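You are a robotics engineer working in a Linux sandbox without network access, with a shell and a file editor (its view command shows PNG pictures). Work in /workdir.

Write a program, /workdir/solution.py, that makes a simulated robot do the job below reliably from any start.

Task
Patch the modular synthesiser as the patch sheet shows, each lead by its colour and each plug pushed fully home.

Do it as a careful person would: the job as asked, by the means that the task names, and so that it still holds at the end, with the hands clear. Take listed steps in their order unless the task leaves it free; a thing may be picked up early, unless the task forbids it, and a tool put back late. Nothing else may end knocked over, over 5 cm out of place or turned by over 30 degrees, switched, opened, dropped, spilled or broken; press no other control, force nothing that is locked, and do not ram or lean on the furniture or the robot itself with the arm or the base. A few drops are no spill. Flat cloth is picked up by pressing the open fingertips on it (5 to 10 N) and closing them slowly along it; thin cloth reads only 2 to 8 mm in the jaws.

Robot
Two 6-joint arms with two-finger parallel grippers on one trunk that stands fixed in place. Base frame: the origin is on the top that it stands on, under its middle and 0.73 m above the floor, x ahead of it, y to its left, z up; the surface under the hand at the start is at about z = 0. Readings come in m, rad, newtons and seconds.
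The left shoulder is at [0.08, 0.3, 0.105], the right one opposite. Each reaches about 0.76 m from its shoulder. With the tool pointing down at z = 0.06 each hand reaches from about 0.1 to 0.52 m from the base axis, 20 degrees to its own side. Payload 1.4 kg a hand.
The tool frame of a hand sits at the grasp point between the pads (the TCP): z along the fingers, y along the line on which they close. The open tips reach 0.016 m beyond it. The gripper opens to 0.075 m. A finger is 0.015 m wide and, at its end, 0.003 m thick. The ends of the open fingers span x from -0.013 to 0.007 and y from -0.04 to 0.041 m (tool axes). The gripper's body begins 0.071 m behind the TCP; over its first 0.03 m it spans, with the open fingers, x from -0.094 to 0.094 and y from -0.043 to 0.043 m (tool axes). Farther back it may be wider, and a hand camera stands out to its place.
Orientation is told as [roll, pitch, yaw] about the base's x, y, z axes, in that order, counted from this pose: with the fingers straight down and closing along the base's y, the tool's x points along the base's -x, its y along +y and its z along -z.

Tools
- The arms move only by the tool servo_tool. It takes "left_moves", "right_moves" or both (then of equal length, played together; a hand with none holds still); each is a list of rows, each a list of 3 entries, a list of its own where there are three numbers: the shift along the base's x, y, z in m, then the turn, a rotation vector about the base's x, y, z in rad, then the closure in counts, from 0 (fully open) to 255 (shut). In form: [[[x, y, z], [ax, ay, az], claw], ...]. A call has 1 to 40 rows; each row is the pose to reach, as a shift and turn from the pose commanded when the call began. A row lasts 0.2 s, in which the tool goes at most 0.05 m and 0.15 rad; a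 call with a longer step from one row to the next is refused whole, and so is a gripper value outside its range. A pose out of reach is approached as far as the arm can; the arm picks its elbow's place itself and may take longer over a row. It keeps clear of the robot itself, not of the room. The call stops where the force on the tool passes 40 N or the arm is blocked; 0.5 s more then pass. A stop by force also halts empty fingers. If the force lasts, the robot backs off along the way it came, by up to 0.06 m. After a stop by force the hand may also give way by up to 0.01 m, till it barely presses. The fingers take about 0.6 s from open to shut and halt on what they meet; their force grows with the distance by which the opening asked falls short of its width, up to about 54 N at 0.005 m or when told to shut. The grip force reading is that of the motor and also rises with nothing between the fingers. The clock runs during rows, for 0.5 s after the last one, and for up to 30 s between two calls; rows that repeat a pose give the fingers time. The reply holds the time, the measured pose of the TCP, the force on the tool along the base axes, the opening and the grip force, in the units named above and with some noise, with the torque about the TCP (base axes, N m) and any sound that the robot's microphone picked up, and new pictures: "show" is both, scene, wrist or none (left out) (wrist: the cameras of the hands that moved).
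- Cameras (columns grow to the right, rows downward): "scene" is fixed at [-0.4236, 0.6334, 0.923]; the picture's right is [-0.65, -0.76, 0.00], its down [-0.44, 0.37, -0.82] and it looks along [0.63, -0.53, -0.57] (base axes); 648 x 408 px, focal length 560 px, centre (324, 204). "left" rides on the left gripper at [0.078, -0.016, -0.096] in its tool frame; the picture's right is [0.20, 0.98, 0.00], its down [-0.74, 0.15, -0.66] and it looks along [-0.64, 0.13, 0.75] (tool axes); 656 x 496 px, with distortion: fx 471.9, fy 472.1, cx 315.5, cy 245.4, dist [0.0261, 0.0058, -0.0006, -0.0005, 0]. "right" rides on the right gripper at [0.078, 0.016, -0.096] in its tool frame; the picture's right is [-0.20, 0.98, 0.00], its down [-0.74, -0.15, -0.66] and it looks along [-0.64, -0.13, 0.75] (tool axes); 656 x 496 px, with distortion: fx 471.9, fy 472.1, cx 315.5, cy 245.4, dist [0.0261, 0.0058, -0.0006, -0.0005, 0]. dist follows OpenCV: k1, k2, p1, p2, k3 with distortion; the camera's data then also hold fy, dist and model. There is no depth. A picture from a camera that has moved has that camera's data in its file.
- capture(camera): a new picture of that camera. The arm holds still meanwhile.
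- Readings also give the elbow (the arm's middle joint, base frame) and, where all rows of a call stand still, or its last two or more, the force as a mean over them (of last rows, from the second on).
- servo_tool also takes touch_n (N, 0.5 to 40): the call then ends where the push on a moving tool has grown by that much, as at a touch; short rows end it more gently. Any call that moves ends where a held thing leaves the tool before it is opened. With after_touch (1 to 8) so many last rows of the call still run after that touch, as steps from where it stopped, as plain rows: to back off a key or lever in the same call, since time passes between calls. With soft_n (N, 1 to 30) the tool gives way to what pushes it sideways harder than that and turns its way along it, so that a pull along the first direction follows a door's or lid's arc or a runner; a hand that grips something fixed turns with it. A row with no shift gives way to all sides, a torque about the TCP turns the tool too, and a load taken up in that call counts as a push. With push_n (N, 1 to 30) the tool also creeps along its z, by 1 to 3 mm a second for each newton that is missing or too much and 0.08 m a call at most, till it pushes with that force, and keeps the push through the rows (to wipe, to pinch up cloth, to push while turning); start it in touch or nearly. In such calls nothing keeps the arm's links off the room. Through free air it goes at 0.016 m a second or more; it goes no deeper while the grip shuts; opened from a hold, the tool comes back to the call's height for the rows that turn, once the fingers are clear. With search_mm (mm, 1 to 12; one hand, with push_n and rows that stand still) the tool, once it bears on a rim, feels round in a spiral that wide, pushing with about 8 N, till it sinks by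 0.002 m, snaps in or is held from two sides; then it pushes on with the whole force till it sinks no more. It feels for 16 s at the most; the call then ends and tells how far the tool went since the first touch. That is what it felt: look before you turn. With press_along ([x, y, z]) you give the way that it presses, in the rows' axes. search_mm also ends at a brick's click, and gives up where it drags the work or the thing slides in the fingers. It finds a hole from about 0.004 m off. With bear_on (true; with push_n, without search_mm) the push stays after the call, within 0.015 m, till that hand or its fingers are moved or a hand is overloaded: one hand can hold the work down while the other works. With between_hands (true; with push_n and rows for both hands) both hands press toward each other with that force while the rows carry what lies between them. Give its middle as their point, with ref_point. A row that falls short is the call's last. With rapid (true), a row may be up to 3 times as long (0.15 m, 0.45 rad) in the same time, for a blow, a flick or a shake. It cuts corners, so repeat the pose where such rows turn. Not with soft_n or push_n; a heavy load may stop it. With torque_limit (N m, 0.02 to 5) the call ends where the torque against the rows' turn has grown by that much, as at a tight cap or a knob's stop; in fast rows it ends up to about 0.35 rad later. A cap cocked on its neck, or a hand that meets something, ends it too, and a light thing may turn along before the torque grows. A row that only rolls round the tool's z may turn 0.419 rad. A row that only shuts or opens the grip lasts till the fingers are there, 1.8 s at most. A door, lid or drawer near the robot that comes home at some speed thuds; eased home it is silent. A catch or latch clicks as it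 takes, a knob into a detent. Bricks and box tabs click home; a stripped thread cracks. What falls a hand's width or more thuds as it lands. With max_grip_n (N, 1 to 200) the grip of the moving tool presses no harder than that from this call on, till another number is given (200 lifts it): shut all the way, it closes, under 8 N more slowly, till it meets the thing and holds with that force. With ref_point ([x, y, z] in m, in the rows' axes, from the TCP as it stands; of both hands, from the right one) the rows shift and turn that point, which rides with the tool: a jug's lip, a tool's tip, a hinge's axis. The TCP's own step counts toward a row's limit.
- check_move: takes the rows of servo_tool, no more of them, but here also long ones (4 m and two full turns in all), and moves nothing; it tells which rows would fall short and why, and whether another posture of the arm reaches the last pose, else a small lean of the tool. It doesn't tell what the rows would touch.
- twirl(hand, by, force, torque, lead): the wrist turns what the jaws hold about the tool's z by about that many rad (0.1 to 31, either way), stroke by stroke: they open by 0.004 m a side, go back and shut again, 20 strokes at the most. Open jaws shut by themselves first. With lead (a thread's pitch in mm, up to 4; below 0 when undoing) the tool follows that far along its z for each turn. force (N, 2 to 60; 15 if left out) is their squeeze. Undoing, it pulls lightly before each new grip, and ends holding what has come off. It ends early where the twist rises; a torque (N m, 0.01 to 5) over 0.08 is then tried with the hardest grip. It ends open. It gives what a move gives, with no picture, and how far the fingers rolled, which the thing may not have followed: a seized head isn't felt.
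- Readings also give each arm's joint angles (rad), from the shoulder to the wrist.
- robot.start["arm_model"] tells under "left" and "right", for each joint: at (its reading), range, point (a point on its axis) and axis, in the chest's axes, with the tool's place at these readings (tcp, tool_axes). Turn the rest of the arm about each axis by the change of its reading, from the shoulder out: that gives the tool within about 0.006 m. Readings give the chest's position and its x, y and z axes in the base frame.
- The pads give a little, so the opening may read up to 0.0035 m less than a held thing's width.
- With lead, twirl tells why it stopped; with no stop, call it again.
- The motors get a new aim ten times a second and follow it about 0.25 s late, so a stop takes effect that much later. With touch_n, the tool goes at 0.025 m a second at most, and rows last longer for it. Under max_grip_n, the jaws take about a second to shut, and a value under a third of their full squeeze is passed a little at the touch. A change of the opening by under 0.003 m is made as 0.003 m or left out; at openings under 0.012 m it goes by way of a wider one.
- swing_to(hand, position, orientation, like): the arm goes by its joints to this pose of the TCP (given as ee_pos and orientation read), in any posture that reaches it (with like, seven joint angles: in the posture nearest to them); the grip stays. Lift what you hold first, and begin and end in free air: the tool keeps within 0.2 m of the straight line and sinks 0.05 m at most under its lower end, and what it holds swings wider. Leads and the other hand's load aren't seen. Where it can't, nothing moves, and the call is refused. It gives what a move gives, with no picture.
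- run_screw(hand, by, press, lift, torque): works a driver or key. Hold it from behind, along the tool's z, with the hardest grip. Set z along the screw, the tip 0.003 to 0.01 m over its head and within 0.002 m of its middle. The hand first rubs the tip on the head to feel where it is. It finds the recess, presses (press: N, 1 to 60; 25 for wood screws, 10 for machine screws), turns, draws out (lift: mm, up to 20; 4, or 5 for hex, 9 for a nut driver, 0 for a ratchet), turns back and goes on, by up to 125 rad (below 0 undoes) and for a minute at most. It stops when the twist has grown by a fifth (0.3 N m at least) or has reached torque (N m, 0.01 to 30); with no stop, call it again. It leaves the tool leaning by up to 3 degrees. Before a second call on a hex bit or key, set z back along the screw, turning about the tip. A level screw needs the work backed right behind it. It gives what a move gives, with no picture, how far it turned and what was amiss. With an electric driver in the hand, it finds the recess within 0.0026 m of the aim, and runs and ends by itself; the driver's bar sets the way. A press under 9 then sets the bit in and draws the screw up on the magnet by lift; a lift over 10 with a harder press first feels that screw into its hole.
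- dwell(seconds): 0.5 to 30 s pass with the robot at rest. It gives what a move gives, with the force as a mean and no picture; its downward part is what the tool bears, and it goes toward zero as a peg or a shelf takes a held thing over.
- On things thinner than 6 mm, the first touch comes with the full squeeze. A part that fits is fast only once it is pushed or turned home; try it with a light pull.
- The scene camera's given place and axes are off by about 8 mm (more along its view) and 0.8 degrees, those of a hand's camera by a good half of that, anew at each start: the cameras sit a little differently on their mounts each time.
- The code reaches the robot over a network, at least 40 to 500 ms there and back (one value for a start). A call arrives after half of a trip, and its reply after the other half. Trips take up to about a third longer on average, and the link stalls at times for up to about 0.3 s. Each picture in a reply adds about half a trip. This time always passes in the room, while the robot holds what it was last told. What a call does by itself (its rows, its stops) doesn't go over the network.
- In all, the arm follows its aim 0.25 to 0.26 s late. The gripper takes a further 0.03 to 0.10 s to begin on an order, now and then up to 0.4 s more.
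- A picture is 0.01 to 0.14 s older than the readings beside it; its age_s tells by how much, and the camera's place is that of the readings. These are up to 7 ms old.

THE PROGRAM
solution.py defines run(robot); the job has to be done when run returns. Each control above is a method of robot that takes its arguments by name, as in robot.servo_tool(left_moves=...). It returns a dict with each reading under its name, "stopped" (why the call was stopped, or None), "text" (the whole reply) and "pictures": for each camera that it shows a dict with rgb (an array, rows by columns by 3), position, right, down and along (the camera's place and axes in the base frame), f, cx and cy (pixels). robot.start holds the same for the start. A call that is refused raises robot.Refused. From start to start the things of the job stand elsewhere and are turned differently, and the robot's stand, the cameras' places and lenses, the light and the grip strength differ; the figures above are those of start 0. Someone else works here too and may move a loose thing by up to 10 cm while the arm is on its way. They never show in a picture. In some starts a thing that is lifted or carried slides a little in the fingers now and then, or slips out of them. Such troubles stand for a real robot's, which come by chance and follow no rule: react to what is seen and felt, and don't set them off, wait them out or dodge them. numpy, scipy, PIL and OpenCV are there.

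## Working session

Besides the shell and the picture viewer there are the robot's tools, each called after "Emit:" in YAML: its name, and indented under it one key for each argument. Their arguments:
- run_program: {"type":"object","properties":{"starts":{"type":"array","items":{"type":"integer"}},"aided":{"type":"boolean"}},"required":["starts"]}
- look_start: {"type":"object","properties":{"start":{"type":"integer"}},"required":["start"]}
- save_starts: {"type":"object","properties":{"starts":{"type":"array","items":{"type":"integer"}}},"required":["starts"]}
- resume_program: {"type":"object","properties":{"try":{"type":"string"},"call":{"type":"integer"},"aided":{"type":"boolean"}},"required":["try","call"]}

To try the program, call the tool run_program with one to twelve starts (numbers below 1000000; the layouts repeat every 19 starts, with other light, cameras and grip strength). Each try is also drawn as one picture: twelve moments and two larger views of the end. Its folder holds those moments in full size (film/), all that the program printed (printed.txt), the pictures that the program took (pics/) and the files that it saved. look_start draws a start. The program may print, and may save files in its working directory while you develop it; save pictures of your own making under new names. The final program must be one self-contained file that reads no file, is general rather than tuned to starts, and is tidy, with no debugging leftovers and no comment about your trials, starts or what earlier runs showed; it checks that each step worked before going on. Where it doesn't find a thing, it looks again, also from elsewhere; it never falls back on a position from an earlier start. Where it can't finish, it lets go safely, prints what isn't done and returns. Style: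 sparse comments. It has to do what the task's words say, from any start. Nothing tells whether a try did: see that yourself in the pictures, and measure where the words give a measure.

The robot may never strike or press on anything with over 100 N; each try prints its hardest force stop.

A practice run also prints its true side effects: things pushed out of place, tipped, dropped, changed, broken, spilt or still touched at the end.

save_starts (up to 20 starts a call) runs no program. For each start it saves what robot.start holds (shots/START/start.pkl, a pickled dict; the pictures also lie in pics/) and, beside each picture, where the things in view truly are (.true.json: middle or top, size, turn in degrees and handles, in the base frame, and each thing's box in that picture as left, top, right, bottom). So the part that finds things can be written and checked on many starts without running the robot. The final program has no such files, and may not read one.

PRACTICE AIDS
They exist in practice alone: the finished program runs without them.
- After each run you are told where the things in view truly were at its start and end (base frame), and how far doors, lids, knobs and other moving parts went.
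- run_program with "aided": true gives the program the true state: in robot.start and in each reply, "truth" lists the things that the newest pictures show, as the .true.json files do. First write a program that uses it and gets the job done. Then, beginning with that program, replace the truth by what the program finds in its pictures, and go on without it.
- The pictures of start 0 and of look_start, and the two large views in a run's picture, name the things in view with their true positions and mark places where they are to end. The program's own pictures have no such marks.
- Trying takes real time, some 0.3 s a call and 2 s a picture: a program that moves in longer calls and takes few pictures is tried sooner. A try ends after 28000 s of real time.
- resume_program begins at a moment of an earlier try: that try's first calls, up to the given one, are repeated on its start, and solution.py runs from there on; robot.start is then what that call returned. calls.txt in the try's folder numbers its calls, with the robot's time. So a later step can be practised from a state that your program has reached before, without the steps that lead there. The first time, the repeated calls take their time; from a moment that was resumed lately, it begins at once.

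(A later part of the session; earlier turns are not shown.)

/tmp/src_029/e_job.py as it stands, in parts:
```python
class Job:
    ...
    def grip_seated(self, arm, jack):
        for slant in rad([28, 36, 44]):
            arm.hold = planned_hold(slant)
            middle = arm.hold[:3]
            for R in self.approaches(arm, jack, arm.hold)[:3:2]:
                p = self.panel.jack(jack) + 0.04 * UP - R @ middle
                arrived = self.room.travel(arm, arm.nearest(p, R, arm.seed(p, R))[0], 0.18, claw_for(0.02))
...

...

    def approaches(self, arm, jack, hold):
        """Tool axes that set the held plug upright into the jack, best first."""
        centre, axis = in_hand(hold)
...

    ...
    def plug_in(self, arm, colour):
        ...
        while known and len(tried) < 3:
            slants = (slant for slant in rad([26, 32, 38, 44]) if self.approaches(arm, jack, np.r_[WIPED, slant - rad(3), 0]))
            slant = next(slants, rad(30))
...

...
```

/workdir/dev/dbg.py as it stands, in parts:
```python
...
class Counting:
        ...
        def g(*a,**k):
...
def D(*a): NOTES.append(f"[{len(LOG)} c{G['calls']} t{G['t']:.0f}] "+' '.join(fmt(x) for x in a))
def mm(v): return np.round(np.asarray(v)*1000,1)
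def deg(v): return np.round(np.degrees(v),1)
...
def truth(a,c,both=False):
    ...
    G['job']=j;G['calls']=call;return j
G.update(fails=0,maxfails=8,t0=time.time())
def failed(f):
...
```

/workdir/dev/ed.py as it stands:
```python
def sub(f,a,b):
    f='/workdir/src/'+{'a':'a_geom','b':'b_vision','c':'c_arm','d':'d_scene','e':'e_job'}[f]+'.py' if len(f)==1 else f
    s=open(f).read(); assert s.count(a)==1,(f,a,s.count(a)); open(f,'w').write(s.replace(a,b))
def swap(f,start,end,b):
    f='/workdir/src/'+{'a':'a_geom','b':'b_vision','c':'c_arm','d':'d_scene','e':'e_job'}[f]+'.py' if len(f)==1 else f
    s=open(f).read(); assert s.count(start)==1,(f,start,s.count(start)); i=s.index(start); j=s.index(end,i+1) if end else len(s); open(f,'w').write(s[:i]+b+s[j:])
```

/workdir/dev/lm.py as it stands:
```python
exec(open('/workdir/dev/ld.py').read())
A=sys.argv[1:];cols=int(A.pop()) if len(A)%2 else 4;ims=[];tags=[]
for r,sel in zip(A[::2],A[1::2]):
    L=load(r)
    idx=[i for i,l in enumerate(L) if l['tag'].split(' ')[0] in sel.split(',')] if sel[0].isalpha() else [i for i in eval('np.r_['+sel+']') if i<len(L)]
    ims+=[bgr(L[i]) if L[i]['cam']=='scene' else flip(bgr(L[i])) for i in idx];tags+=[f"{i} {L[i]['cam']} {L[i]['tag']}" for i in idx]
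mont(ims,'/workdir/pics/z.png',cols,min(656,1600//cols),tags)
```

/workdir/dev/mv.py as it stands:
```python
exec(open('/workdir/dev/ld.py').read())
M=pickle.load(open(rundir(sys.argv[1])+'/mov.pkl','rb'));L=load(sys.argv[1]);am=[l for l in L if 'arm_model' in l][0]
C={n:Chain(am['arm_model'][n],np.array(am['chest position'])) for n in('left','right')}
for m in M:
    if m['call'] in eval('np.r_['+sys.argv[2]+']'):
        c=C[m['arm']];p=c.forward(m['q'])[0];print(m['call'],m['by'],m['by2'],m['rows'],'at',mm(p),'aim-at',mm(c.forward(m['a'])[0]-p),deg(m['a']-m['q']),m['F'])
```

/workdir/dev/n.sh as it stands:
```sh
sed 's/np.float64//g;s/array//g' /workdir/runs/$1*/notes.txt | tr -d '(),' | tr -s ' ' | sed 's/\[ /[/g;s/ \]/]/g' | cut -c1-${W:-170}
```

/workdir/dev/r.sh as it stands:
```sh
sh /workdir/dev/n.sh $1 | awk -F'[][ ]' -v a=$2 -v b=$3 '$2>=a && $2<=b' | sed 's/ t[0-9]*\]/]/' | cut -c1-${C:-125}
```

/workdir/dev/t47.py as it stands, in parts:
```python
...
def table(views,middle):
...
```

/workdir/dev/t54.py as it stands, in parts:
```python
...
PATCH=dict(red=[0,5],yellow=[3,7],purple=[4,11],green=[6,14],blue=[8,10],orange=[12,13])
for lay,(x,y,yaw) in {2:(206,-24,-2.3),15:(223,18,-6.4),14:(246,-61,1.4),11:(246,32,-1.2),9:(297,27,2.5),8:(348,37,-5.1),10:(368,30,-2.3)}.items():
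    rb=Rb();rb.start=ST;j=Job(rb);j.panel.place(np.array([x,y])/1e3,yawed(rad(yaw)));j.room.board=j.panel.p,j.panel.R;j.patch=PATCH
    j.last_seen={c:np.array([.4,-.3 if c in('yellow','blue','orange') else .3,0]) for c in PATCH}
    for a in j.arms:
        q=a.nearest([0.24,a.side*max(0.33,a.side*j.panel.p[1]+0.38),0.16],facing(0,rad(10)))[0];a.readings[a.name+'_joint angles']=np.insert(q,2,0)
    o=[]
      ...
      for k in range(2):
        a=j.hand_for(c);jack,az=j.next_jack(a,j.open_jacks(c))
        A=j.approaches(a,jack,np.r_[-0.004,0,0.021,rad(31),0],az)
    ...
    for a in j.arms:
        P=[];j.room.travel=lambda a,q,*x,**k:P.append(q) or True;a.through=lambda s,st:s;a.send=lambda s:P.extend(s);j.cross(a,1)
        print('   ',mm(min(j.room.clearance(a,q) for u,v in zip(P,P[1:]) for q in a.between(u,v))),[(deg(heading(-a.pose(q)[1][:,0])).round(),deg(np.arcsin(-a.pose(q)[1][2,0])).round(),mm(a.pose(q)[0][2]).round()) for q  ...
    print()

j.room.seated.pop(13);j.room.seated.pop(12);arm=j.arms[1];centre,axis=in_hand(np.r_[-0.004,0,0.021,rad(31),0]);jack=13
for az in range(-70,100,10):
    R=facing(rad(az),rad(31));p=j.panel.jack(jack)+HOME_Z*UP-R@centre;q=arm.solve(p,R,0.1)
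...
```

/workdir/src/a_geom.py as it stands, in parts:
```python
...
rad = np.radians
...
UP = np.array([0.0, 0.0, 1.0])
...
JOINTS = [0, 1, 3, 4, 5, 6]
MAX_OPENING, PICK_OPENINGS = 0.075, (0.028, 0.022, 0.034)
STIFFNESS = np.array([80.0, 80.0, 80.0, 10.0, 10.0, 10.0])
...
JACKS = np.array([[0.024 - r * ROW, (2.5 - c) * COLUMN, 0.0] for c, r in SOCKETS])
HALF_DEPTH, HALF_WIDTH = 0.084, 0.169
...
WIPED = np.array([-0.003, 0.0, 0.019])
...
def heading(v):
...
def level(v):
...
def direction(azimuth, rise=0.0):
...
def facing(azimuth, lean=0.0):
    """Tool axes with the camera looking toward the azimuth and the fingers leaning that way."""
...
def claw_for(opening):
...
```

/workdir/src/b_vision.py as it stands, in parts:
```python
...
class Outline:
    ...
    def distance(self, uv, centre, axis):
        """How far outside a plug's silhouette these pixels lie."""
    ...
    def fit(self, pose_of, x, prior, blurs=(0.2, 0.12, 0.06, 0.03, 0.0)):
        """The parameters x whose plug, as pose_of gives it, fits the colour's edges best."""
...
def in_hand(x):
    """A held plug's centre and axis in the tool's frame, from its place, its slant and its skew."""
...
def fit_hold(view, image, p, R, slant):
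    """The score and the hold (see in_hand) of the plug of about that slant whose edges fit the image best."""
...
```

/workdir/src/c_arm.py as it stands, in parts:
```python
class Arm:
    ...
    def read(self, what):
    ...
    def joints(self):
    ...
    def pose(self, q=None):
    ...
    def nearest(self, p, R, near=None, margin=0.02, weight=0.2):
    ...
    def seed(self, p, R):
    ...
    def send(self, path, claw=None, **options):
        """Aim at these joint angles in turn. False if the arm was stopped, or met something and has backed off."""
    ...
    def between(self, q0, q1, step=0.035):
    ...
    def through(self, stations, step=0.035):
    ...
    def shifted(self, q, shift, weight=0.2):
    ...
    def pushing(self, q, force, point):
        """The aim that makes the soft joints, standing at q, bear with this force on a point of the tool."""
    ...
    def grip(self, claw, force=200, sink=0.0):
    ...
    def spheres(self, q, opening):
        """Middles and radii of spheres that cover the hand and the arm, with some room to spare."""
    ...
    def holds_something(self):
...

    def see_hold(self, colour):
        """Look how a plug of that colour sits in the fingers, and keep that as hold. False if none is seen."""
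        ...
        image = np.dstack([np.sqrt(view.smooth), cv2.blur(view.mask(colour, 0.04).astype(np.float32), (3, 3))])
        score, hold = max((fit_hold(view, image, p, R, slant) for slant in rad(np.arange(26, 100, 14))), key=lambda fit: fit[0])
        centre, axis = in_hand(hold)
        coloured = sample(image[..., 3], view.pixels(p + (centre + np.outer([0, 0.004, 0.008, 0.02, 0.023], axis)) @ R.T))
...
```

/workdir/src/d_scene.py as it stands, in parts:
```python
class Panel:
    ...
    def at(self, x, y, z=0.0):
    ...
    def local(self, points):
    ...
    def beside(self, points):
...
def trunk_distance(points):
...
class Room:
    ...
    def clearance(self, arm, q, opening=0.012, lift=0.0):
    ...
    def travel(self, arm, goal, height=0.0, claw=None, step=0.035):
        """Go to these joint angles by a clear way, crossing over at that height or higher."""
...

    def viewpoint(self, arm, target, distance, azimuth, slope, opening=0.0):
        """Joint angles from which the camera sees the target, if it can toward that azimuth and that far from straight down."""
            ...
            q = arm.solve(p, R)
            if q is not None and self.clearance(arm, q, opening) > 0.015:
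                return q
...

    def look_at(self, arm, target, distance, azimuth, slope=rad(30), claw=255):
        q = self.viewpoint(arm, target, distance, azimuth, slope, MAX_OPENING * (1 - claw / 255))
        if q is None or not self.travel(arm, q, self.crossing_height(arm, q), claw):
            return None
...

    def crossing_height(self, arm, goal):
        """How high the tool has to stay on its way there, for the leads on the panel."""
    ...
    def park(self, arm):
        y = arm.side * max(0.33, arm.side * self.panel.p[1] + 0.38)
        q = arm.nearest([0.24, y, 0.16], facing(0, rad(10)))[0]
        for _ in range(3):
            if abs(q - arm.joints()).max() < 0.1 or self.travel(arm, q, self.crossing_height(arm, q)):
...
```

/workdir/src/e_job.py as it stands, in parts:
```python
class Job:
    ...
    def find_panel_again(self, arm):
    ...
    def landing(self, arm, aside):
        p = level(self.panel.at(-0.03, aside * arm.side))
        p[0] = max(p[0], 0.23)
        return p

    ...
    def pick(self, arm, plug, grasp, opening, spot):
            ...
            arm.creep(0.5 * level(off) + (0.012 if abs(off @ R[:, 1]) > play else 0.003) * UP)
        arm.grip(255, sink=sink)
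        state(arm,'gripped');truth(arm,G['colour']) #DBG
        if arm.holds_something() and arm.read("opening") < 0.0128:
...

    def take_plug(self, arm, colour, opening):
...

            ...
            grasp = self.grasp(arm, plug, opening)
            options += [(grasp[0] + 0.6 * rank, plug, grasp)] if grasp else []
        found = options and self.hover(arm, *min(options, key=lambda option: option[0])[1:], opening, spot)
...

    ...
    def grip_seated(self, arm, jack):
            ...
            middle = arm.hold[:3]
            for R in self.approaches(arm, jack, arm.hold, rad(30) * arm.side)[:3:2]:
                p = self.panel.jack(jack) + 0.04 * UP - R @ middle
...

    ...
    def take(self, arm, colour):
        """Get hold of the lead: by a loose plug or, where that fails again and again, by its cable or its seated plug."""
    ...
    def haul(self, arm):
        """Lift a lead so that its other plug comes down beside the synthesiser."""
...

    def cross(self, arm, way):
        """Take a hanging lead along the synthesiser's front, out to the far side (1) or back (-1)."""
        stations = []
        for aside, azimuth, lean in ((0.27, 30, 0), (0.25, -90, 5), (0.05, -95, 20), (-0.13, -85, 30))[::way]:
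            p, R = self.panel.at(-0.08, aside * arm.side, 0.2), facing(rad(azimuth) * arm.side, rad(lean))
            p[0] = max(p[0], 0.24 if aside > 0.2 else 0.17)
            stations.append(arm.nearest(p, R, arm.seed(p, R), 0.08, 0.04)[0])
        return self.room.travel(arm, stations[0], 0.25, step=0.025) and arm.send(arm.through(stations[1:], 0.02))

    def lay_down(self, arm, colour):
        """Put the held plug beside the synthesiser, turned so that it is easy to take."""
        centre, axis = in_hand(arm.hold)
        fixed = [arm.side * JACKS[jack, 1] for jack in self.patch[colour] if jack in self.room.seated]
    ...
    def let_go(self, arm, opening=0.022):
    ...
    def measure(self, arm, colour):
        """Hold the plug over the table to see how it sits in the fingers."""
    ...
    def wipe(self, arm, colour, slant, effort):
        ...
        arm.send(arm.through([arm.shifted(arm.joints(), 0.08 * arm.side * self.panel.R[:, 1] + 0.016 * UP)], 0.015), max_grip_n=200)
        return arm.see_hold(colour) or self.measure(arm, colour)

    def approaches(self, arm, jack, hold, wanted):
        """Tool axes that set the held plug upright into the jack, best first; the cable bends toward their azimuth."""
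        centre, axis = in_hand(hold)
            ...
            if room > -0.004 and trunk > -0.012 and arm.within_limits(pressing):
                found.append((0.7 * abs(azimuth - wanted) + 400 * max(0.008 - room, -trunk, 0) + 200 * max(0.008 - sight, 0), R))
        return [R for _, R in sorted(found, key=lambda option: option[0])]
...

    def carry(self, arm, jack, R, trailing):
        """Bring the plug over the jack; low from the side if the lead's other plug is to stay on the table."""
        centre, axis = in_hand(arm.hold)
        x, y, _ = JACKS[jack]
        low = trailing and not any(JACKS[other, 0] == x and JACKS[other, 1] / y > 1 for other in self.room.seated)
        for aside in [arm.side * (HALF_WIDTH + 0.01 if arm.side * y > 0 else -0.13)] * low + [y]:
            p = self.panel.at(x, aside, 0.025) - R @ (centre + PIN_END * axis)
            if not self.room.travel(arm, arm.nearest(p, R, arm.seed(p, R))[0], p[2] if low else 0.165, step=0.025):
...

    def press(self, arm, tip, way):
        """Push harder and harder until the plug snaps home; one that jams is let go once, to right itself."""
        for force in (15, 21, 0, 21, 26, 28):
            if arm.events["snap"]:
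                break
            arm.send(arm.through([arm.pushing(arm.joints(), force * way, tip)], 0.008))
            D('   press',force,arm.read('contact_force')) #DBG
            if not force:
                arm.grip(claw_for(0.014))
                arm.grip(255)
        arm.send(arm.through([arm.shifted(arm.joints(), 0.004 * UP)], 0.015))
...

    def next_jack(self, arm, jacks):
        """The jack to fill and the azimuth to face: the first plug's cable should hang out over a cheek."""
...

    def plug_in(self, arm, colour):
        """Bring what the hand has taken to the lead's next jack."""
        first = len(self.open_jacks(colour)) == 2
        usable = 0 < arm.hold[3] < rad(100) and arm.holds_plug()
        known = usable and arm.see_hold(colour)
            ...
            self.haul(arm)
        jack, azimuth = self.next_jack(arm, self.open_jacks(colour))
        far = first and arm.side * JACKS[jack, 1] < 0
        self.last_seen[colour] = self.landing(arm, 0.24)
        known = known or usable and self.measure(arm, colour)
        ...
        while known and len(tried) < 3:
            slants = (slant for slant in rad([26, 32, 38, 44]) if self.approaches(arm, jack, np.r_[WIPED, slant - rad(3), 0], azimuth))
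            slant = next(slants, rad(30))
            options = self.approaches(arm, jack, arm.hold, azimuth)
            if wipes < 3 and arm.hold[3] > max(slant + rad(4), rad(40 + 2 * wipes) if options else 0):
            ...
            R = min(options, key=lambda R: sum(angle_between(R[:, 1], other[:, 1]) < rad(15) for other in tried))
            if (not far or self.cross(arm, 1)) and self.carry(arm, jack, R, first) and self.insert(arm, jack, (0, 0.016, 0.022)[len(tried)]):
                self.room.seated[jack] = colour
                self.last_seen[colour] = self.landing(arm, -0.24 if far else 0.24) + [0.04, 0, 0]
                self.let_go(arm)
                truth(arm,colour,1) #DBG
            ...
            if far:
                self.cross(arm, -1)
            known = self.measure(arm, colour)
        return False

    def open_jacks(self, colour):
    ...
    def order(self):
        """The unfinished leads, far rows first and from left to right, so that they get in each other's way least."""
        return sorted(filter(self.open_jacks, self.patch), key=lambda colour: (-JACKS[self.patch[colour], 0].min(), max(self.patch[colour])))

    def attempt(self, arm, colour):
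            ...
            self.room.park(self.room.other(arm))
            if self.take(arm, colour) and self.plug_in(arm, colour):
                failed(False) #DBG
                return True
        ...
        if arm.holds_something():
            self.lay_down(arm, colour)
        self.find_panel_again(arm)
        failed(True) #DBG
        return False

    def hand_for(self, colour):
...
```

View /workdir/pics/z.png

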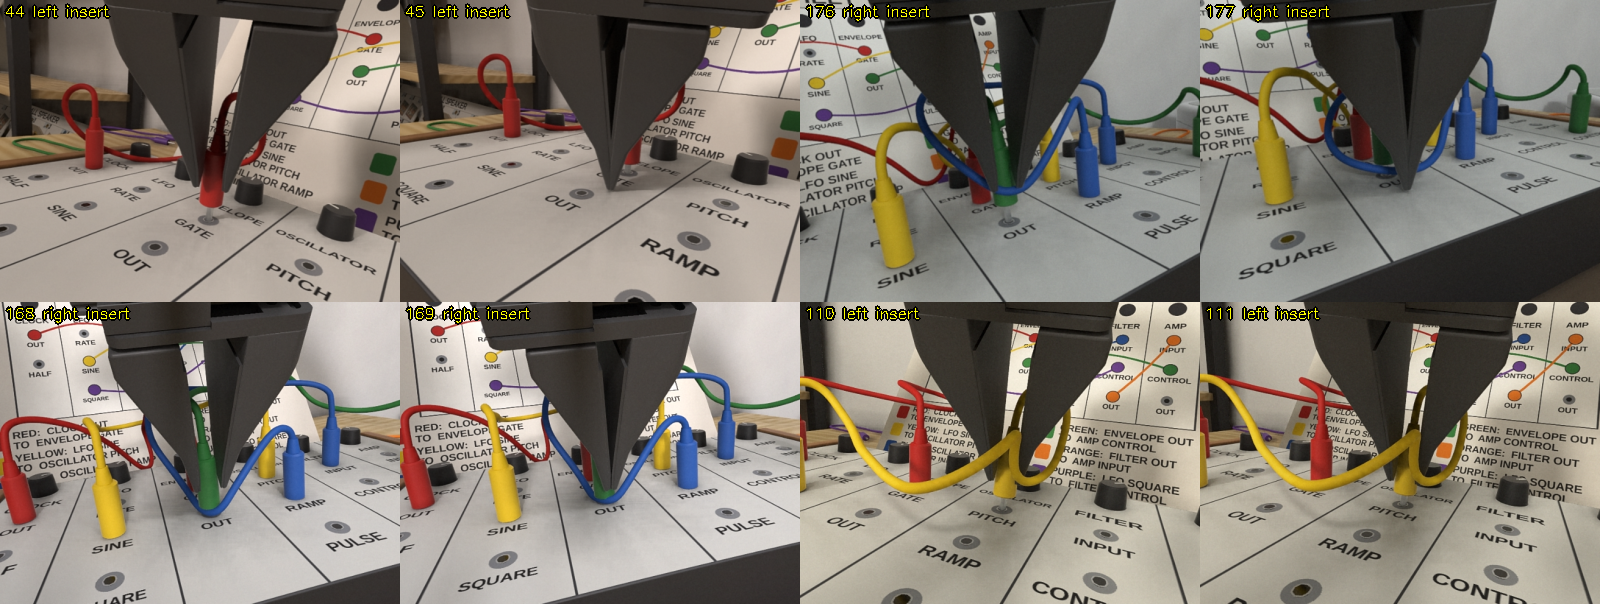

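```bash
cd /workdir && python3 - <<'EOF'
exec(open('/workdir/dev/ed.py').read())
swap('e','    def press(self','    def next_jack(','''    def press(self, arm, tip, way):
        """Push harder and harder until the plug snaps home."""
        for force in (15, 22, 27, 31):
            if not arm.events["snap"]:
                arm.send(arm.through([arm.pushing(arm.joints(), force * way, tip)], 0.008))
                D('   press',force,arm.read('contact_force')) #DBG
        arm.send(arm.through([arm.shifted(arm.joints(), 0.004 * UP)], 0.015))
        return arm.events["snap"] > 0

''')
EOF
cat > dev/g.py <<'EOF'
import sys,glob,re,numpy as np
n=lambda b:[float(x) for x in re.findall(r'-?\d+\.?\d*(?:e-?\d+)?',b.split('] ',1)[1].replace('float64',''))]
rows=[]
for pat in sys.argv[1:]:
  for d in sorted(glob.glob(f'/workdir/runs/{pat}*')):
    for part in open(d+'/notes.txt').read().split('CHECKPOINT')[1:]:
        ls=part.split('\n');g=[l for l in ls if 'gripped' in l];h=[l for l in ls if '] hold' in l];lo=[l for l in ls if '   low' in l and 'None' not in l];H=[l for l in ls if 'hover' in l]
        if not(g and h and lo): continue
        v=n(h[0]);t=np.radians(v[-1] if 'true' in h[0] else v[3]);depth=(v[2]-16)*np.sin(t)-(v[0]+5)*np.cos(t);l=n(lo[-1]);Hh=n(H[-1])
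        rows.append((depth,f"{d[-11:].replace('start','')} c{ls[0].split()[0]} p{re.findall(r'\d+',g[0])[0]} d{depth:.1f} g{n(g[0])[-2]*1e3:.1f} H{Hh[1]:.0f} t{np.degrees(t):.0f} R2x{Hh[2]:.2f} y{Hh[3]:.2f} off{l[:3]} z{l[3]} rise{l[4]:.0f} Fz{l[-1]}/{n(g[0])[-3]} {'DROP' if 'left the tool' in part else ''}"))
rows.sort(reverse=True);print(len(rows),np.percentile([r[0] for r in rows],[10,25,50,75,90]).round(1))
for k,r in enumerate(rows):
    if k<12 or 'DROP' in r[1] or k%12==0: print(r[1])
EOF
python3 dev/g.py 029 031
```

```text
102 [-4.7 -2.8 -0.2  1.8  3.1]
031_12 c133 p51 d6.0 g9.9 H60 t58 R2x0.47 y0.34 off[1.0, -1.3, 2.1] z-1.7 rise0 Fz3.9/3.2 DROP
031_12 c225 p80 d5.5 g9.9 H76 t76 R2x0.21 y-0.50 off[-2.0, 4.8, 4.5] z-6.6 rise0 Fz4.1/4.8 
031_34 c62 p30 d5.4 g9.4 H68 t67 R2x0.37 y-0.17 off[-0.8, 3.1, -0.5] z-0.4 rise0 Fz3.4/3.3 
031_34 c166 p62 d4.9 g10.3 H76 t75 R2x0.23 y0.34 off[4.4, 2.2, -0.9] z2.6 rise0 Fz2.8/3.0 
029_29 c312 p105 d4.5 g9.6 H60 t60 R2x0.47 y0.34 off[-2.2, -0.9, 3.2] z-3.9 rise0 Fz1.2/0.2 
031_40 c266 p91 d4.5 g10.2 H32 t45 R2x0.01 y0.09 off[-1.4, 1.0, 3.0] z-3.0 rise-24 Fz3.5/2.8 DROP
/031_7 c204 p65 d4.5 g9.9 H68 t66 R2x0.35 y0.34 off[4.0, -0.4, -2.4] z3.4 rise0 Fz1.2/2.7 
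031_27 c125 p47 d4.2 g9.1 H68 t67 R2x0.35 y0.34 off[1.3, -1.4, -0.3] z0.2 rise0 Fz2.0/2.1 DROP
029_27 c271 p96 d3.7 g10.6 H76 t76 R2x0.23 y0.34 off[2.9, -1.2, -0.4] z0.6 rise0 Fz2.1/2.5 
031_34 c304 p103 d3.6 g10.4 H76 t71 R2x0.24 y-0.17 off[-0.5, 2.8, 0.8] z-1.4 rise0 Fz4.6/7.8 
/031_4 c269 p88 d3.1 g10.6 H76 t71 R2x0.24 y-0.17 off[-2.1, -0.4, 0.4] z-0.8 rise0 Fz5.1/7.8 
/031_7 c312 p102 d2.9 g10.5 H76 t70 R2x0.24 y-0.17 off[-2.0, -0.9, 1.7] z-1.9 rise0 Fz5.5/8.0 
031_34 c130 p50 d2.9 g10.6 H76 t68 R2x0.24 y-0.17 off[-3.8, 0.7, 2.8] z-3.8 rise0 Fz7.7/11.4 
031_34 c385 p128 d2.4 g8.8 H60 t58 R2x0.49 y-0.17 off[-3.8, 7.7, 1.4] z-4.4 rise0 Fz6.3/5.7 DROP
031_27 c253 p85 d1.8 g10.6 H68 t68 R2x0.37 y0.17 off[3.6, -0.5, -0.8] z2.0 rise0 Fz1.2/3.0 
029_41 c279 p104 d1.5 g9.7 H76 t67 R2x0.23 y0.34 off[0.9, -7.7, 9.6] z-11.2 rise0 Fz10.6/7.3 DROP
/031_7 c246 p82 d0.9 g10.2 H46 t51 R2x-0.17 y-0.44 off[-3.0, 0.4, 3.6] z-2.8 rise-55 Fz4.8/7.1 DROP
029_40 c427 p140 d0.8 g10.9 H76 t77 R2x0.24 y0.17 off[2.6, 0.3, -2.1] z2.7 rise0 Fz4.1/3.4 
031_40 c364 p124 d-0.0 g10.5 H76 t74 R2x0.24 y0.17 off[3.8, 2.7, -1.4] z2.8 rise0 Fz4.2/4.8 
029_40 c180 p67 d-1.0 g9.9 H76 t80 R2x0.23 y0.34 off[2.8, 0.0, 16.1] z-14.0 rise0 Fz1.4/12.9 DROP
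029_34 c323 p129 d-1.1 g10.6 H60 t61 R2x0.50 y0.00 off[5.4, 2.0, -4.3] z6.4 rise0 Fz3.8/2.2 
031_12 c488 p155 d-1.5 g10.6 H60 t60 R2x0.49 y-0.17 off[1.6, 0.3, 0.3] z0.5 rise0 Fz9.4/5.1 DROP
/031_7 c278 p92 d-1.9 g9.9 H60 t55 R2x0.50 y0.00 off[-1.9, 1.6, 6.2] z-6.3 rise0 Fz9.5/9.1 DROP
031_34 c340 p115 d-2.4 g10.6 H60 t60 R2x0.50 y0.00 off[5.5, -0.1, -4.4] z6.6 rise0 Fz3.5/0.6 
029_41 c500 p163 d-3.8 g10.8 H76 t59 R2x0.24 y0.17 off[-2.1, 1.0, 0.8] z-1.1 rise0 Fz5.3/6.8 
029_41 c425 p137 d-4.1 g10.6 H76 t90 R2x0.24 y-0.17 off[-0.7, -2.6, -3.0] z3.1 rise22 Fz3.3/5.4 DROP
029_40 c213 p75 d-5.0 g10.9 H60 t65 R2x0.49 y-0.17 off[3.0, -2.2, -5.9] z6.9 rise18 Fz1.9/5.4 DROP
029_27 c405 p140 d-6.2 g10.6 H76 t60 R2x0.24 y0.17 off[-0.6, -0.8, -1.9] z1.5 rise0 Fz4.1/2.1 
031_27 c294 p95 d-6.4 g10.6 H76 t64 R2x0.24 y0.17 off[-1.4, -0.1, -1.8] z1.4 rise0 Fz2.3/2.3 DROP
```

```bash
cd /workdir && C=170 sh dev/r.sh 031_start12 156 159; python3 dev/mv.py 031_start12 497:505 | cut -c1-150; C=170 sh dev/r.sh 031_start27 96 99;  python3 dev/lm.py 031_start12 155:160 031_start27 95:98 4
```

```text
[156 c499] hold [-0.7 -0.5 16.7] [64.3 0.1] 34.4 [1. 1. 1. 0. 0.] 0.0106 true 60.5
[157 c501] wipe 0.045 [5. 19.3] 26 found [-3.8 -0.1 -3.6]
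[157 c504] said stopped in row 14 right hand: the held thing left the tool; the commanded pose is now the measured one []
[157 c504] RESYNC 26.1 [1.1 -0.1 0.7]
[157 c504] wiped [43.7 -13. -4.4] 7.1 [1.1 -0.1 0.7] 21.3 0.0
[158 c506] hold [-16.6 0.1 2.8] [39.8 -1.3] 18.1 [0. 0. 0. 0. 0.] 0.0 
[159 c508] refind [0.4 -0.1 -1.9]
[159 c508] FAIL real 1379 cpu 125.2
[159 c508] CHECKPOINT 508 green
497 grip pick 3 at [ 355.4 -290.7   15.5] aim-at [-4.5 -0.1 -8.6] [-0.   1.   0.7 -0.5 -0.8  0.3] [-0.7  1.1  5.1]
498 nudge pick 5 at [ 335.5 -284.5   61. ] aim-at [1.4 2.1 3.6] [ 0.5 -0.1 -0.6  0.4  0.4  0.8] [ 0.7 -1.1 -1.4]
500 travel wipe 24 at [ 250.6 -132.   160.8] aim-at [0.7 3.6 1. ] [ 0.2  0.3 -0.5 -0.1 -0.5  0.7] [-2.8 -2.9 -3. ]
502 wipe plug_in 16 at [ 343.  -200.6   50.6] aim-at [-1.3  0.9 -4.8] [ 0.2  0.4  0.6 -0.6 -0.2  0.5] [ 0.7 -0.9  1.6]
503 grip wipe 3 at [ 342.4 -200.1   48.6] aim-at [-0.7  0.4 -2.8] [ 0.   0.3  0.4 -0.4 -0.2  0.1] [0.7 0.3 0.8]
504 wipe plug_in 14 at [ 338.3 -172.    55.9] aim-at [0. 0. 0.] [0. 0. 0. 0. 0. 0.] [ 1.1 -0.1  0.7]
[96 c305] hold [0.3 -0.3 11.4] [58.9 -0.2] 35.9 [1. 1. 1. 0. 0.] 0.0106 true 64.5
[97 c307] wipe 0.045 [5. 13.9] 26 found [-2.3 1.7 -3.2]
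[97 c310] wiped [41.5 -8.2 -2.9] 6.2 [4. -0.8 1.5] 4.0 0.0114
[98 c312] hold [-10.2 -1.1 21.5] [78.2 4.] 33 [1. 1. 1. 0. 0.] 0.0103 true 40.0
[99 c314] wipe 0.045 [5. 13.] 26 found [-2.8 2.6 -2.9]
[99 c317] said stopped in row 8 right hand: the held thing left the tool; the commanded pose is now the measured one []
[99 c317] RESYNC 42.8 [1. -1.1 0.5]
[99 c317] wiped [44.5 -16.2 -21.] 13.7 [1. -1.1 0.5] 15.7 0.0
```

View /workdir/pics/z.png

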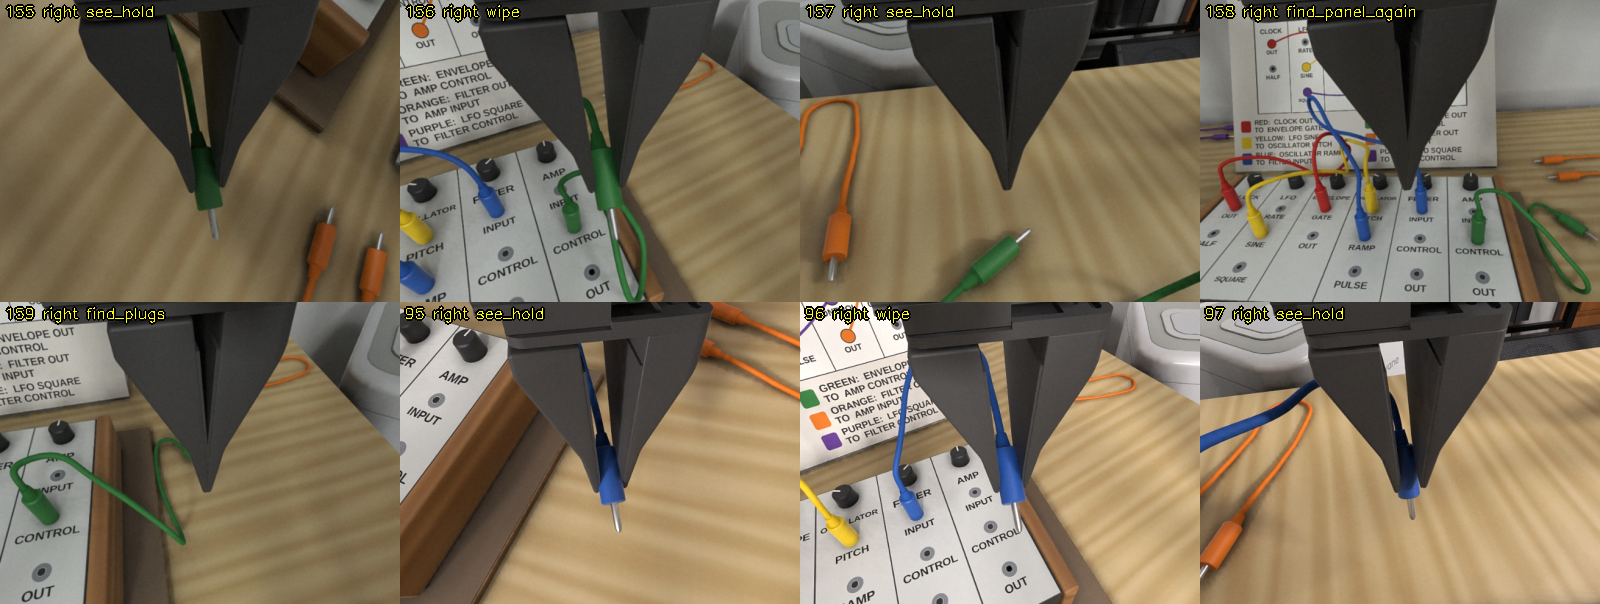

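```bash
cd /workdir && python3 - <<'EOF'
exec(open('/workdir/dev/ed.py').read())
swap('e','    def cross(self','    def lay_down(','''    def cross(self, arm, way):
        """Swing a lead high over the synthesiser and let its end down beside it: on the far side (1) or back again (-1)."""
        stations = []
        for aside, z in ((0.27, 0.16), (0.25, 0.34), (0.1, 0.43), (-0.1, 0.43), (-0.27, 0.38), (-0.28, 0.26), (-0.26, 0.15))[::way]:
            p = level(self.panel.at(-0.13 if abs(aside) < 0.2 else -0.06, aside * arm.side)) + z * UP
            p[0] = max(p[0], 0.17 if abs(aside) < 0.2 else 0.25)
            R = facing(heading(p - arm.base) + rad(50) * arm.side * (aside > 0.2), 0.3 + 1.5 * z * (aside < 0.2))
            stations.append(arm.nearest(p, R, arm.seed(p, R), 0.12, 0.015)[0])
        return self.room.travel(arm, stations[0], 0.16, step=0.025) and arm.send(arm.through(stations[1:], 0.02))

''')
sub('d','''        y = arm.side * max(0.33, arm.side * self.panel.p[1] + 0.38)
        q = arm.nearest([0.24, y, 0.16], facing(0, rad(10)))[0]
''','''        p, R = arm.base + 0.17 * direction(rad(60) * arm.side) + 0.16 * UP, facing(rad(25) * arm.side, rad(5))
        q = arm.nearest(p, R, arm.seed(p, R))[0]
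''')
sub('e','''        arm.grip(255, sink=sink)
''','''        arm.grip(255, sink=sink + depth / 2)
        if 0.007 < arm.read("opening") < 0.0101:
            # Pinched at the very tips, it would work loose.
            D('   shallow',arm.read('opening')) #DBG
            arm.grip(claw_for(0.017))
            arm.grip(255, sink=0.005)
''')
sub('c','''    def see_hold(self, colour):''','''    def see_hold(self, colour):''')
sub('c','''        score, hold = max((fit_hold(view, image, p, R, slant) for slant in rad(np.arange(26, 100, 14))), key=lambda fit: fit[0])
''','''        fits = [fit_hold(view, image, p, R, slant) for slant in rad(np.arange(26, 100, 14))]
        score, hold = max(fits, key=lambda fit: fit[0] - 4 * max(abs(fit[1][3] - self.hold[3]), 0.2))
''')
sub('e','''        return arm.see_hold(colour) or self.measure(arm, colour)
''','''        arm.hold = np.r_[WIPED, slant + rad(8), 0]
        return arm.see_hold(colour) or self.measure(arm, colour)
''')
s=open('dev/t54.py').read()
s=s[:s.index('\nj.room.seated.pop(13)')].replace("9:(297,27,2.5)","7:(276,72,2.5)")
s=s[:s.index("        print('   ',mm(min")]+"        print('   ',mm(min(j.room.clearance(a,q) for u,v in zip(P,P[1:]) for q in a.between(u,v))),mm(j.room.clearance(a,a.read('joint angles')[JOINTS])),np.array([(mm(j.panel.local(a.pose(q)[0])[1]),mm(a.pose(q)[0][2]),deg(np.arccos(-a.pose(q)[1][2,2])),deg(q[2])) for q in P[2:]]).round().astype(int).tolist())\n"
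open('dev/t54.py','w').write(s)
EOF
python3 dev/t54.py | grep '^ '; grep -h "\] table\|\] panel" runs/031*/notes.txt | cut -c1-62
```

```text
    -4.5 18.1 [[93, 446, 63, 50], [-100, 401, 60, 34], [-261, 286, 66, 34], [-261, 192, 52, 34], [-240, 110, 39, 34]]
    -16.2 4.4 [[-83, 452, 66, 53], [106, 410, 58, 34], [272, 310, 63, 34], [274, 216, 49, 34], [256, 131, 34, 34]]
    -7.3 9.6 [[95, 454, 67, 54], [-93, 413, 58, 34], [-256, 313, 63, 34], [-259, 218, 48, 34], [-241, 133, 34, 34]]
    -6.4 24.5 [[-80, 444, 62, 48], [111, 398, 61, 34], [272, 285, 66, 34], [271, 191, 53, 34], [250, 109, 39, 34]]
    -11.8 16.3 [[90, 441, 61, 44], [-105, 388, 63, 34], [-262, 256, 68, 34], [-259, 164, 56, 34], [-235, 86, 43, 34]]
    -10.0 -9.8 [[-87, 462, 70, 56], [103, 425, 58, 34], [268, 329, 60, 34], [273, 234, 45, 34], [258, 149, 30, 34]]
    -15.6 11.7 [[88, 455, 67, 54], [-101, 413, 58, 34], [-267, 316, 62, 34], [-271, 221, 48, 34], [-253, 136, 33, 34]]
    -3.7 17.3 [[-89, 444, 62, 48], [105, 397, 61, 34], [255, 256, 61, 34], [264, 185, 53, 34], [242, 103, 40, 34]]
    -4.2 8.7 [[84, 462, 70, 56], [-106, 427, 59, 34], [-271, 332, 60, 34], [-276, 237, 44, 34], [-261, 150, 30, 38]]
    -10.1 -2.0 [[-92, 441, 61, 44], [103, 388, 63, 34], [258, 250, 69, 34], [254, 159, 56, 34], [231, 81, 44, 34]]
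    -9.1 18.8 [[92, 449, 65, 52], [-102, 413, 58, 34], [-269, 318, 62, 34], [-273, 223, 47, 34], [-255, 138, 33, 34]]
    12.1 16.4 [[-92, 441, 61, 44], [104, 388, 63, 34], [261, 255, 68, 34], [258, 164, 56, 34], [234, 85, 43, 34]]
    -11.9 16.3 [[92, 446, 63, 50], [-103, 408, 59, 34], [-268, 306, 64, 34], [-270, 212, 49, 34], [-251, 127, 35, 34]]
    11.0 13.4 [[-93, 441, 61, 43], [104, 390, 63, 34], [262, 260, 68, 34], [259, 168, 55, 34], [236, 89, 42, 34]]
[14 c30 t40] panel [303.6   7.1  52. ] -2.5 [-1.3  1.  -0.5  1
[20 c45 t68] table 0.5 [106. 456. 471.]
[14 c30 t46] panel [348.   36.7  52. ] -5.1 [-1.3  0.1  0.7  3
[20 c46 t82] table 0.5 [100. 468. 459.]
[14 c30 t38] panel [223.3  18.5  52. ] -6.3 [-0.   0.7 -0.2 -0
[21 c47 t70] table -0.5 [ 85. 459. 471.]
[14 c30 t53] panel [248.4 -26.4  52. ] 8.7 [-2.3  1.   0.   3.
[20 c45 t85] table 2 [109. 462. 474.]
[15 c32 t40] panel [206.9 -23.8  52. ] -2.4 [-1.9  0.9 -0.1  0
[21 c47 t66] table 1 [ 91. 456. 468.]
[14 c30 t46] panel [273.5  70.4  52. ] 2.5 [ 0.3  0.5  0.   0.
[21 c47 t82] table -1.5 [ 88. 465. 462.]
```

```bash
cd /workdir && for r in 026 028 029; do python3 dev/p2.py $r "(6,7)" 2>/dev/null; done;  python3 dev/lm.py 029_start27 105 029_start29 69,121 029_start40 54,107 029_start41 96,133 029_start34 113 4
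```

```text
start21 7az70p159:(124,-53,9) 7az-10p189:(117,-112,7)
start22 6az30p52:(109,244,9) 7az-10p139:(192,-186,9) 7az30p168:(115,-80,9)
start25 6az30p66:? 7az-30p172:(2,-196,16)
start28 7az0p78:? 6az30p109:(-28,204,16)
start30 7az-0p90:(52,-194,20) 6az19p114:(117,192,13)
start36 7az0p100:? 6az20p137:(62,126,19)
start27 6az30p56:? 7az-9p105:(31,-209,15)
start29 6az9p69:(150,213,10) 6az29p85:(69,265,9) 7az1p122:(182,-233,9)
start34 6az20p88:(-1,197,20) 7az-10p114:(176,-208,9)
start40 6az20p54:(-4,212,16) 7az-30p108:(66,-195,20)
start41 6az30p55:(-12,201,19) 7az-19p97:(5,-206,11) 7az-30p134:(97,-206,9)
```

View /workdir/pics/z.png

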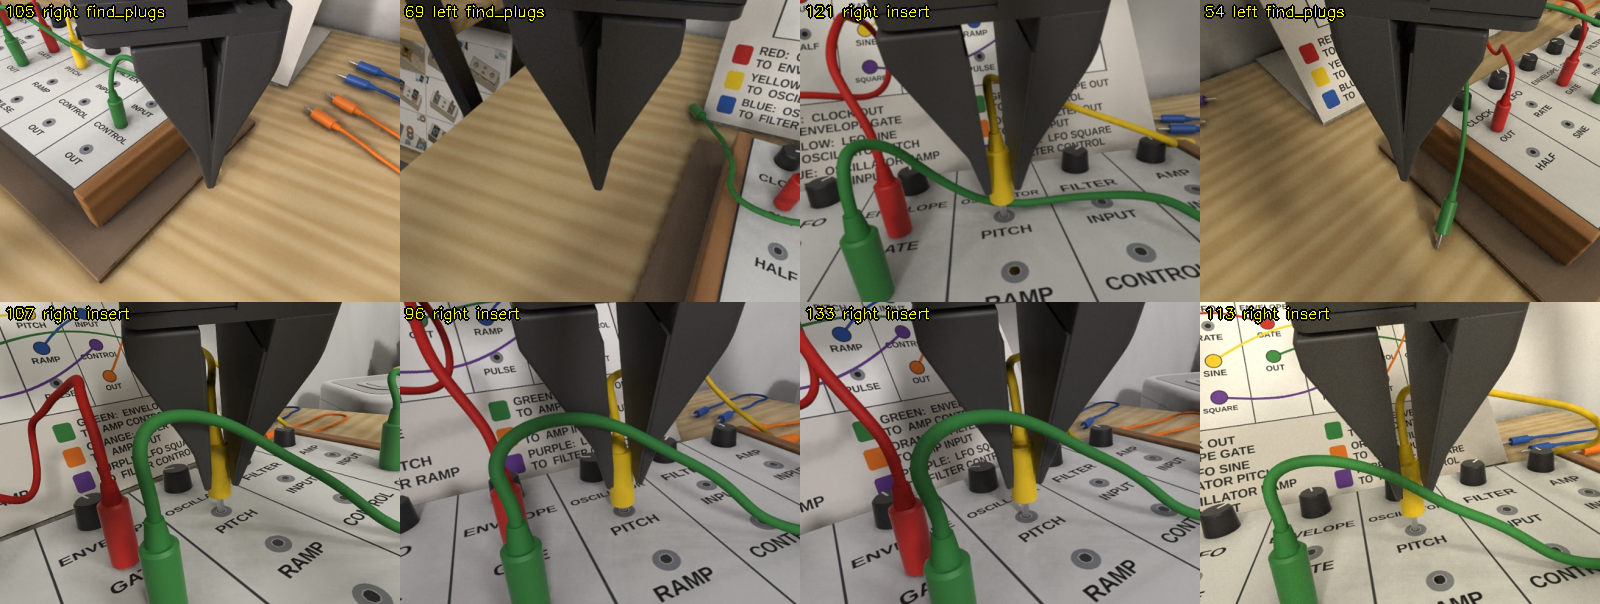

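```bash
cd /workdir && python3 - <<'EOF'
exec(open('/workdir/dev/ed.py').read())
swap('e','    def cross(self','    def lay_down(','''    def hand_over(self, arm, colour):
        """Swing the lead over the synthesiser's front and lay its held end on the far side, for the other hand."""
        self.haul(arm)
        stations = []
        for aside, z in ((0.12, 0.4), (-0.06, 0.39), (-0.14, 0.27), (-0.23, 0.13), (-0.24, 0.035)):
            p = self.landing(arm, aside) + [-0.06 * (z > 0.2), 0, z]
            R = facing(heading(p - arm.base), 0.3 + 1.5 * z)
            stations.append(arm.nearest(p, R, arm.seed(p, R), 0.12, 0.01)[0])
        done = arm.send(arm.through(stations, 0.02))
        D('handed',done,mm(self.panel.local(arm.pose()[0])));truth(arm,colour,1) #DBG
        self.last_seen[colour] = level(arm.pose()[0])
        self.let_go(arm)
        return done

''')
sub('d','''        p, R = arm.base + 0.17 * direction(rad(60) * arm.side) + 0.16 * UP, facing(rad(25) * arm.side, rad(5))
        q = arm.nearest(p, R, arm.seed(p, R))[0]
''','''        q = arm.nearest([0.25, self.panel.p[1] + 0.36 * arm.side, 0.28], facing(0, rad(28)), margin=0.06)[0]
''')
sub('d','slope=rad(30), claw=255):','slope=rad(30)):')
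sub('d','''        q = self.viewpoint(arm, target, distance, azimuth, slope, MAX_OPENING * (1 - claw / 255))
        if q is None or not self.travel(arm, q, self.crossing_height(arm, q), claw):''','''        q = self.viewpoint(arm, target, distance, azimuth, slope)
        if q is None or not self.travel(arm, q, self.crossing_height(arm, q), claw_for(IDLE_OPENING)):''')
sub('d','slope, opening=0.0):','slope):')
sub('d','self.clearance(arm, q, opening) > 0.015','self.clearance(arm, q, IDLE_OPENING) > 0.015')
sub('a','MAX_OPENING, PICK_OPENINGS = 0.075, (','MAX_OPENING, IDLE_OPENING, PICK_OPENINGS = 0.075, 0.013, (')
sub('e','p[0] = max(p[0], 0.23)','p[0] = max(p[0], 0.25)')
swap('e','    def carry(self','            p = self.panel.at(x, aside','''    def carry(self, arm, jack, R, trailing):
        """Bring the plug over the jack; low along its row if the lead's other plug is to stay on the table."""
        centre, axis = in_hand(arm.hold)
        x, y, _ = JACKS[jack]
        low = trailing and not any(JACKS[other, 0] == x and arm.side * (JACKS[other, 1] - y) > 0 for other in self.room.seated)
        for aside in [arm.side * (HALF_WIDTH + 0.01)] * low + [y]:
''')
swap('e','    def next_jack(','    def plug_in(','''    def next_jack(self, arm, colour):
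        """The open jack from which the cable will hang out farthest toward this arm's side."""
        def overhang(jack):
            options = self.approaches(arm, jack, np.r_[WIPED, rad(30), 0])
            return arm.side * (JACKS[jack, 1] - 0.1 * options[0][1, 0]) if options else -1

        return max(self.open_jacks(colour), key=overhang)

''')
sub('e','''        jack, azimuth = self.next_jack(arm, self.open_jacks(colour))
        far = first and arm.side * JACKS[jack, 1] < 0
''','')
sub('e','''        first = len(self.open_jacks(colour)) == 2
''','''        jack, first = self.next_jack(arm, colour), len(self.open_jacks(colour)) == 2
''')
sub('e','slant - rad(3), 0], azimuth))','slant - rad(3), 0]))')
sub('e','arm.hold, azimuth)','arm.hold)')
sub('e','(not far or self.cross(arm, 1)) and ','')
sub('e','''                self.last_seen[colour] = self.landing(arm, -0.24 if far else 0.24) + [0.04, 0, 0]
''','')
sub('e','''            if far:
                self.cross(arm, -1)
''','')
sub('e','def approaches(self, arm, jack, hold, wanted):','def approaches(self, arm, jack, hold):')
sub('e','best first; the cable bends toward their azimuth.','best first.')
sub('e','0.7 * abs(azimuth - wanted)','0.7 * abs(azimuth - rad(30) * arm.side)')
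sub('e','arm.hold, rad(30) * arm.side)[:3:2]','arm.hold)[:3:2]')
sub('e','max(self.patch[colour])))','min(self.patch[colour])))')
sub('e','''            if self.take(arm, colour) and self.plug_in(arm, colour):
''','''            across = len(self.open_jacks(colour)) == 2 and arm.side * JACKS[self.patch[colour], 1].mean() < -0.01
            if self.take(arm, colour) and (self.hand_over if across else self.plug_in)(arm, colour):
''')
sub('e','''            self.lay_down(arm, colour)
        self.find_panel_again(arm)
''','''            self.lay_down(arm, colour)
        elif arm.claw == 255:
            self.let_go(arm)
        self.find_panel_again(arm)
''')
sub('e','grasp[0] + 0.6 * rank, plug','grasp[0] + 0.6 * rank + 4 * (self.panel.beside(plug[0]) < 0), plug')
EOF
grep -n "find_panel_again" src/e_job.py
```

```text
54:    def find_panel_again(self, arm):
422:            return self.find_panel_again(arm)
518:            self.find_panel_again(arm)
592:        self.find_panel_again(arm)
```

```bash
cd /workdir && python3 - <<'EOF'
exec(open('/workdir/dev/ed.py').read())
sub('d','''        if q is None or not self.travel(arm, q, self.crossing_height(arm, q), claw_for(IDLE_OPENING)):''','''        claw = None if arm.holds_something() else claw_for(IDLE_OPENING)
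        if q is None or not self.travel(arm, q, self.crossing_height(arm, q), claw):''')
sub('/workdir/dev/dbg.py','maxfails=8','maxfails=12')
s=open('dev/t54.py').read()
s=s.replace("a.nearest([0.24,a.side*max(0.33,a.side*j.panel.p[1]+0.38),0.16],facing(0,rad(10)))","a.nearest([0.25,j.panel.p[1]+0.36*a.side,0.28],facing(0,rad(28)),margin=0.06)").replace("jack,az=j.next_jack(a,j.open_jacks(c))","jack=j.next_jack(a,c)").replace("0],az)","0])").replace("('yellow','blue','orange')","('green','blue','orange')")
s=s.replace("j.cross(a,1)","j.let_go=truth=D=lambda *a:0;j.hand_over(a,'red')").replace("P[2:]","P[2::]")
open('dev/t54.py','w').write(s)
EOF
python3 dev/t54.py | cut -c1-120
```

```text
2 l0:30(17) l5:30(16) l3:30(16) l7:20(14) r14:-30(12) r6:-20(14) r10:-30(17) r8:-30(16) l4:-20(12) l11:-0(10) r12:-0(14)
    -22.0 41.5 [[-60, 386, 54, 34], [-139, 270, 41, 38], [-222, 118, 37, 34], [-229, 22, 30, 34]]
    -10.1 22.6 [[62, 391, 52, 41], [140, 270, 40, 58], [232, 128, 30, 34], [241, 33, 22, 34]]
15 l0:30(18) l5:30(16) l3:30(17) l7:30(15) r14:-30(16) r6:-20(15) r10:-30(17) r8:-20(15) l4:30(16) l11:10(12) r12:10(12)
    -19.3 33.0 [[-61, 391, 52, 40], [-139, 270, 40, 58], [-220, 128, 30, 34], [-229, 33, 22, 34]]
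    -4.9 42.7 [[59, 386, 53, 34], [138, 270, 41, 39], [229, 119, 36, 34], [236, 23, 29, 34]]
14 l0:30(17) l5:20(15) l3:30(16) l7:10(12) r14:-30(15) r6:-30(16) r10:-30(17) r8:-30(17) l4:20(13) l11:-0(11) r12:-30(15
    -30.7 47.8 [[-60, 381, 57, 34], [-138, 264, 45, 34], [-222, 108, 43, 34], [-228, 12, 36, 34]]
    -15.2 8.9 [[61, 391, 52, 49], [141, 270, 40, 69], [229, 130, 28, 55], [239, 35, 20, 55]]
11 l0:30(19) l5:30(17) l3:30(17) l7:30(15) r14:-30(17) r6:-20(15) r10:-30(17) r8:-30(16) l4:30(16) l11:20(14) r12:-30(16
    7.9 30.6 [[-61, 391, 52, 43], [-140, 270, 40, 61], [-229, 130, 29, 38], [-239, 35, 21, 36]]
    -12.3 41.0 [[60, 385, 54, 34], [139, 269, 41, 34], [225, 116, 38, 34], [232, 20, 31, 34]]
7 l0:30(19) l5:30(18) l3:30(18) l7:30(15) r14:-30(17) r6:-10(14) r10:-30(16) r8:-20(15) l4:30(17) l11:30(14) r12:-30(16)
    6.8 22.4 [[-58, 391, 52, 51], [-137, 270, 40, 71], [-230, 130, 28, 58], [-240, 35, 20, 58]]
    -30.8 48.0 [[63, 380, 58, 34], [141, 262, 46, 34], [220, 106, 44, 34], [226, 9, 38, 34]]
8 l0:30(18) l5:30(17) l3:30(18) l7:30(15) r14:-30(18) r6:-20(15) r10:-30(17) r8:-30(16) l4:30(18) l11:20(14) r12:-30(17)
    14.0 40.2 [[-66, 391, 52, 37], [-145, 270, 40, 56], [-229, 128, 30, 34], [-238, 32, 22, 34]]
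    -14.2 36.4 [[55, 380, 57, 34], [134, 262, 46, 34], [221, 104, 44, 34], [226, 8, 38, 34]]
10 l0:30(18) l5:30(16) l3:30(18) l7:30(14) r14:-30(18) r6:-20(15) r10:-30(17) r8:-30(16) l4:30(18) l11:20(14) r12:-30(17
    8.9 36.1 [[-63, 387, 53, 34], [-142, 270, 40, 48], [-227, 123, 34, 34], [-236, 27, 26, 34]]
    -8.9 36.1 [[58, 380, 57, 34], [136, 263, 45, 34], [221, 105, 44, 34], [227, 9, 38, 34]]
```

```bash
cd /workdir && python3 - <<'EOF'
exec(open('/workdir/dev/ed.py').read())
sub('e','(-0.23, 0.13), (-0.24, 0.035))','(-0.22, 0.15), (-0.24, 0.08))')
s=open('dev/t54.py').read()
s+='''        m,r=a.spheres(P[-1],0.012);d=j.room.distance(m[:-2])-r[:-2];print('      ',d.argmin()-len(m),mm(d.min()),mm((trunk_distance(m)-r).min()))\n'''
open('dev/t54.py','w').write(s)
EOF
python3 dev/t54.py | grep '^ ' | sed 's/\[\[.*\], \[/[/' | paste - - - -
```

```text
    -17.5 41.5 [-230, 67, 33, 34]]	       -16 -17.5 89.6	    -8.9 22.6 [241, 78, 26, 34]]	       -16 19.3 97.7
    -4.0 33.0 [-229, 78, 26, 34]]	       -16 -4.0 97.7	    17.4 42.7 [237, 68, 33, 34]]	       -16 22.4 90.1
    5.6 47.8 [-230, 56, 40, 34]]	       -15 5.6 83.0	    -13.5 8.9 [239, 80, 24, 54]]	       -16 45.8 112.1
    13.3 30.6 [-239, 80, 25, 36]]	       -16 19.5 99.9	    18.2 41.0 [233, 65, 35, 34]]	       -16 18.9 87.9
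    8.8 22.4 [-240, 80, 24, 57]]	       -16 51.1 116.8	    1.1 48.0 [228, 54, 41, 34]]	       -16 1.1 81.5
    30.6 40.2 [-239, 77, 26, 34]]	       -21 50.5 117.4	    0.1 36.4 [228, 52, 42, 34]]	       -16 0.1 114.0
    41.8 36.1 [-236, 72, 30, 34]]	       -21 41.8 124.0	    5.5 36.1 [229, 54, 41, 34]]	       -16 5.5 117.3
```

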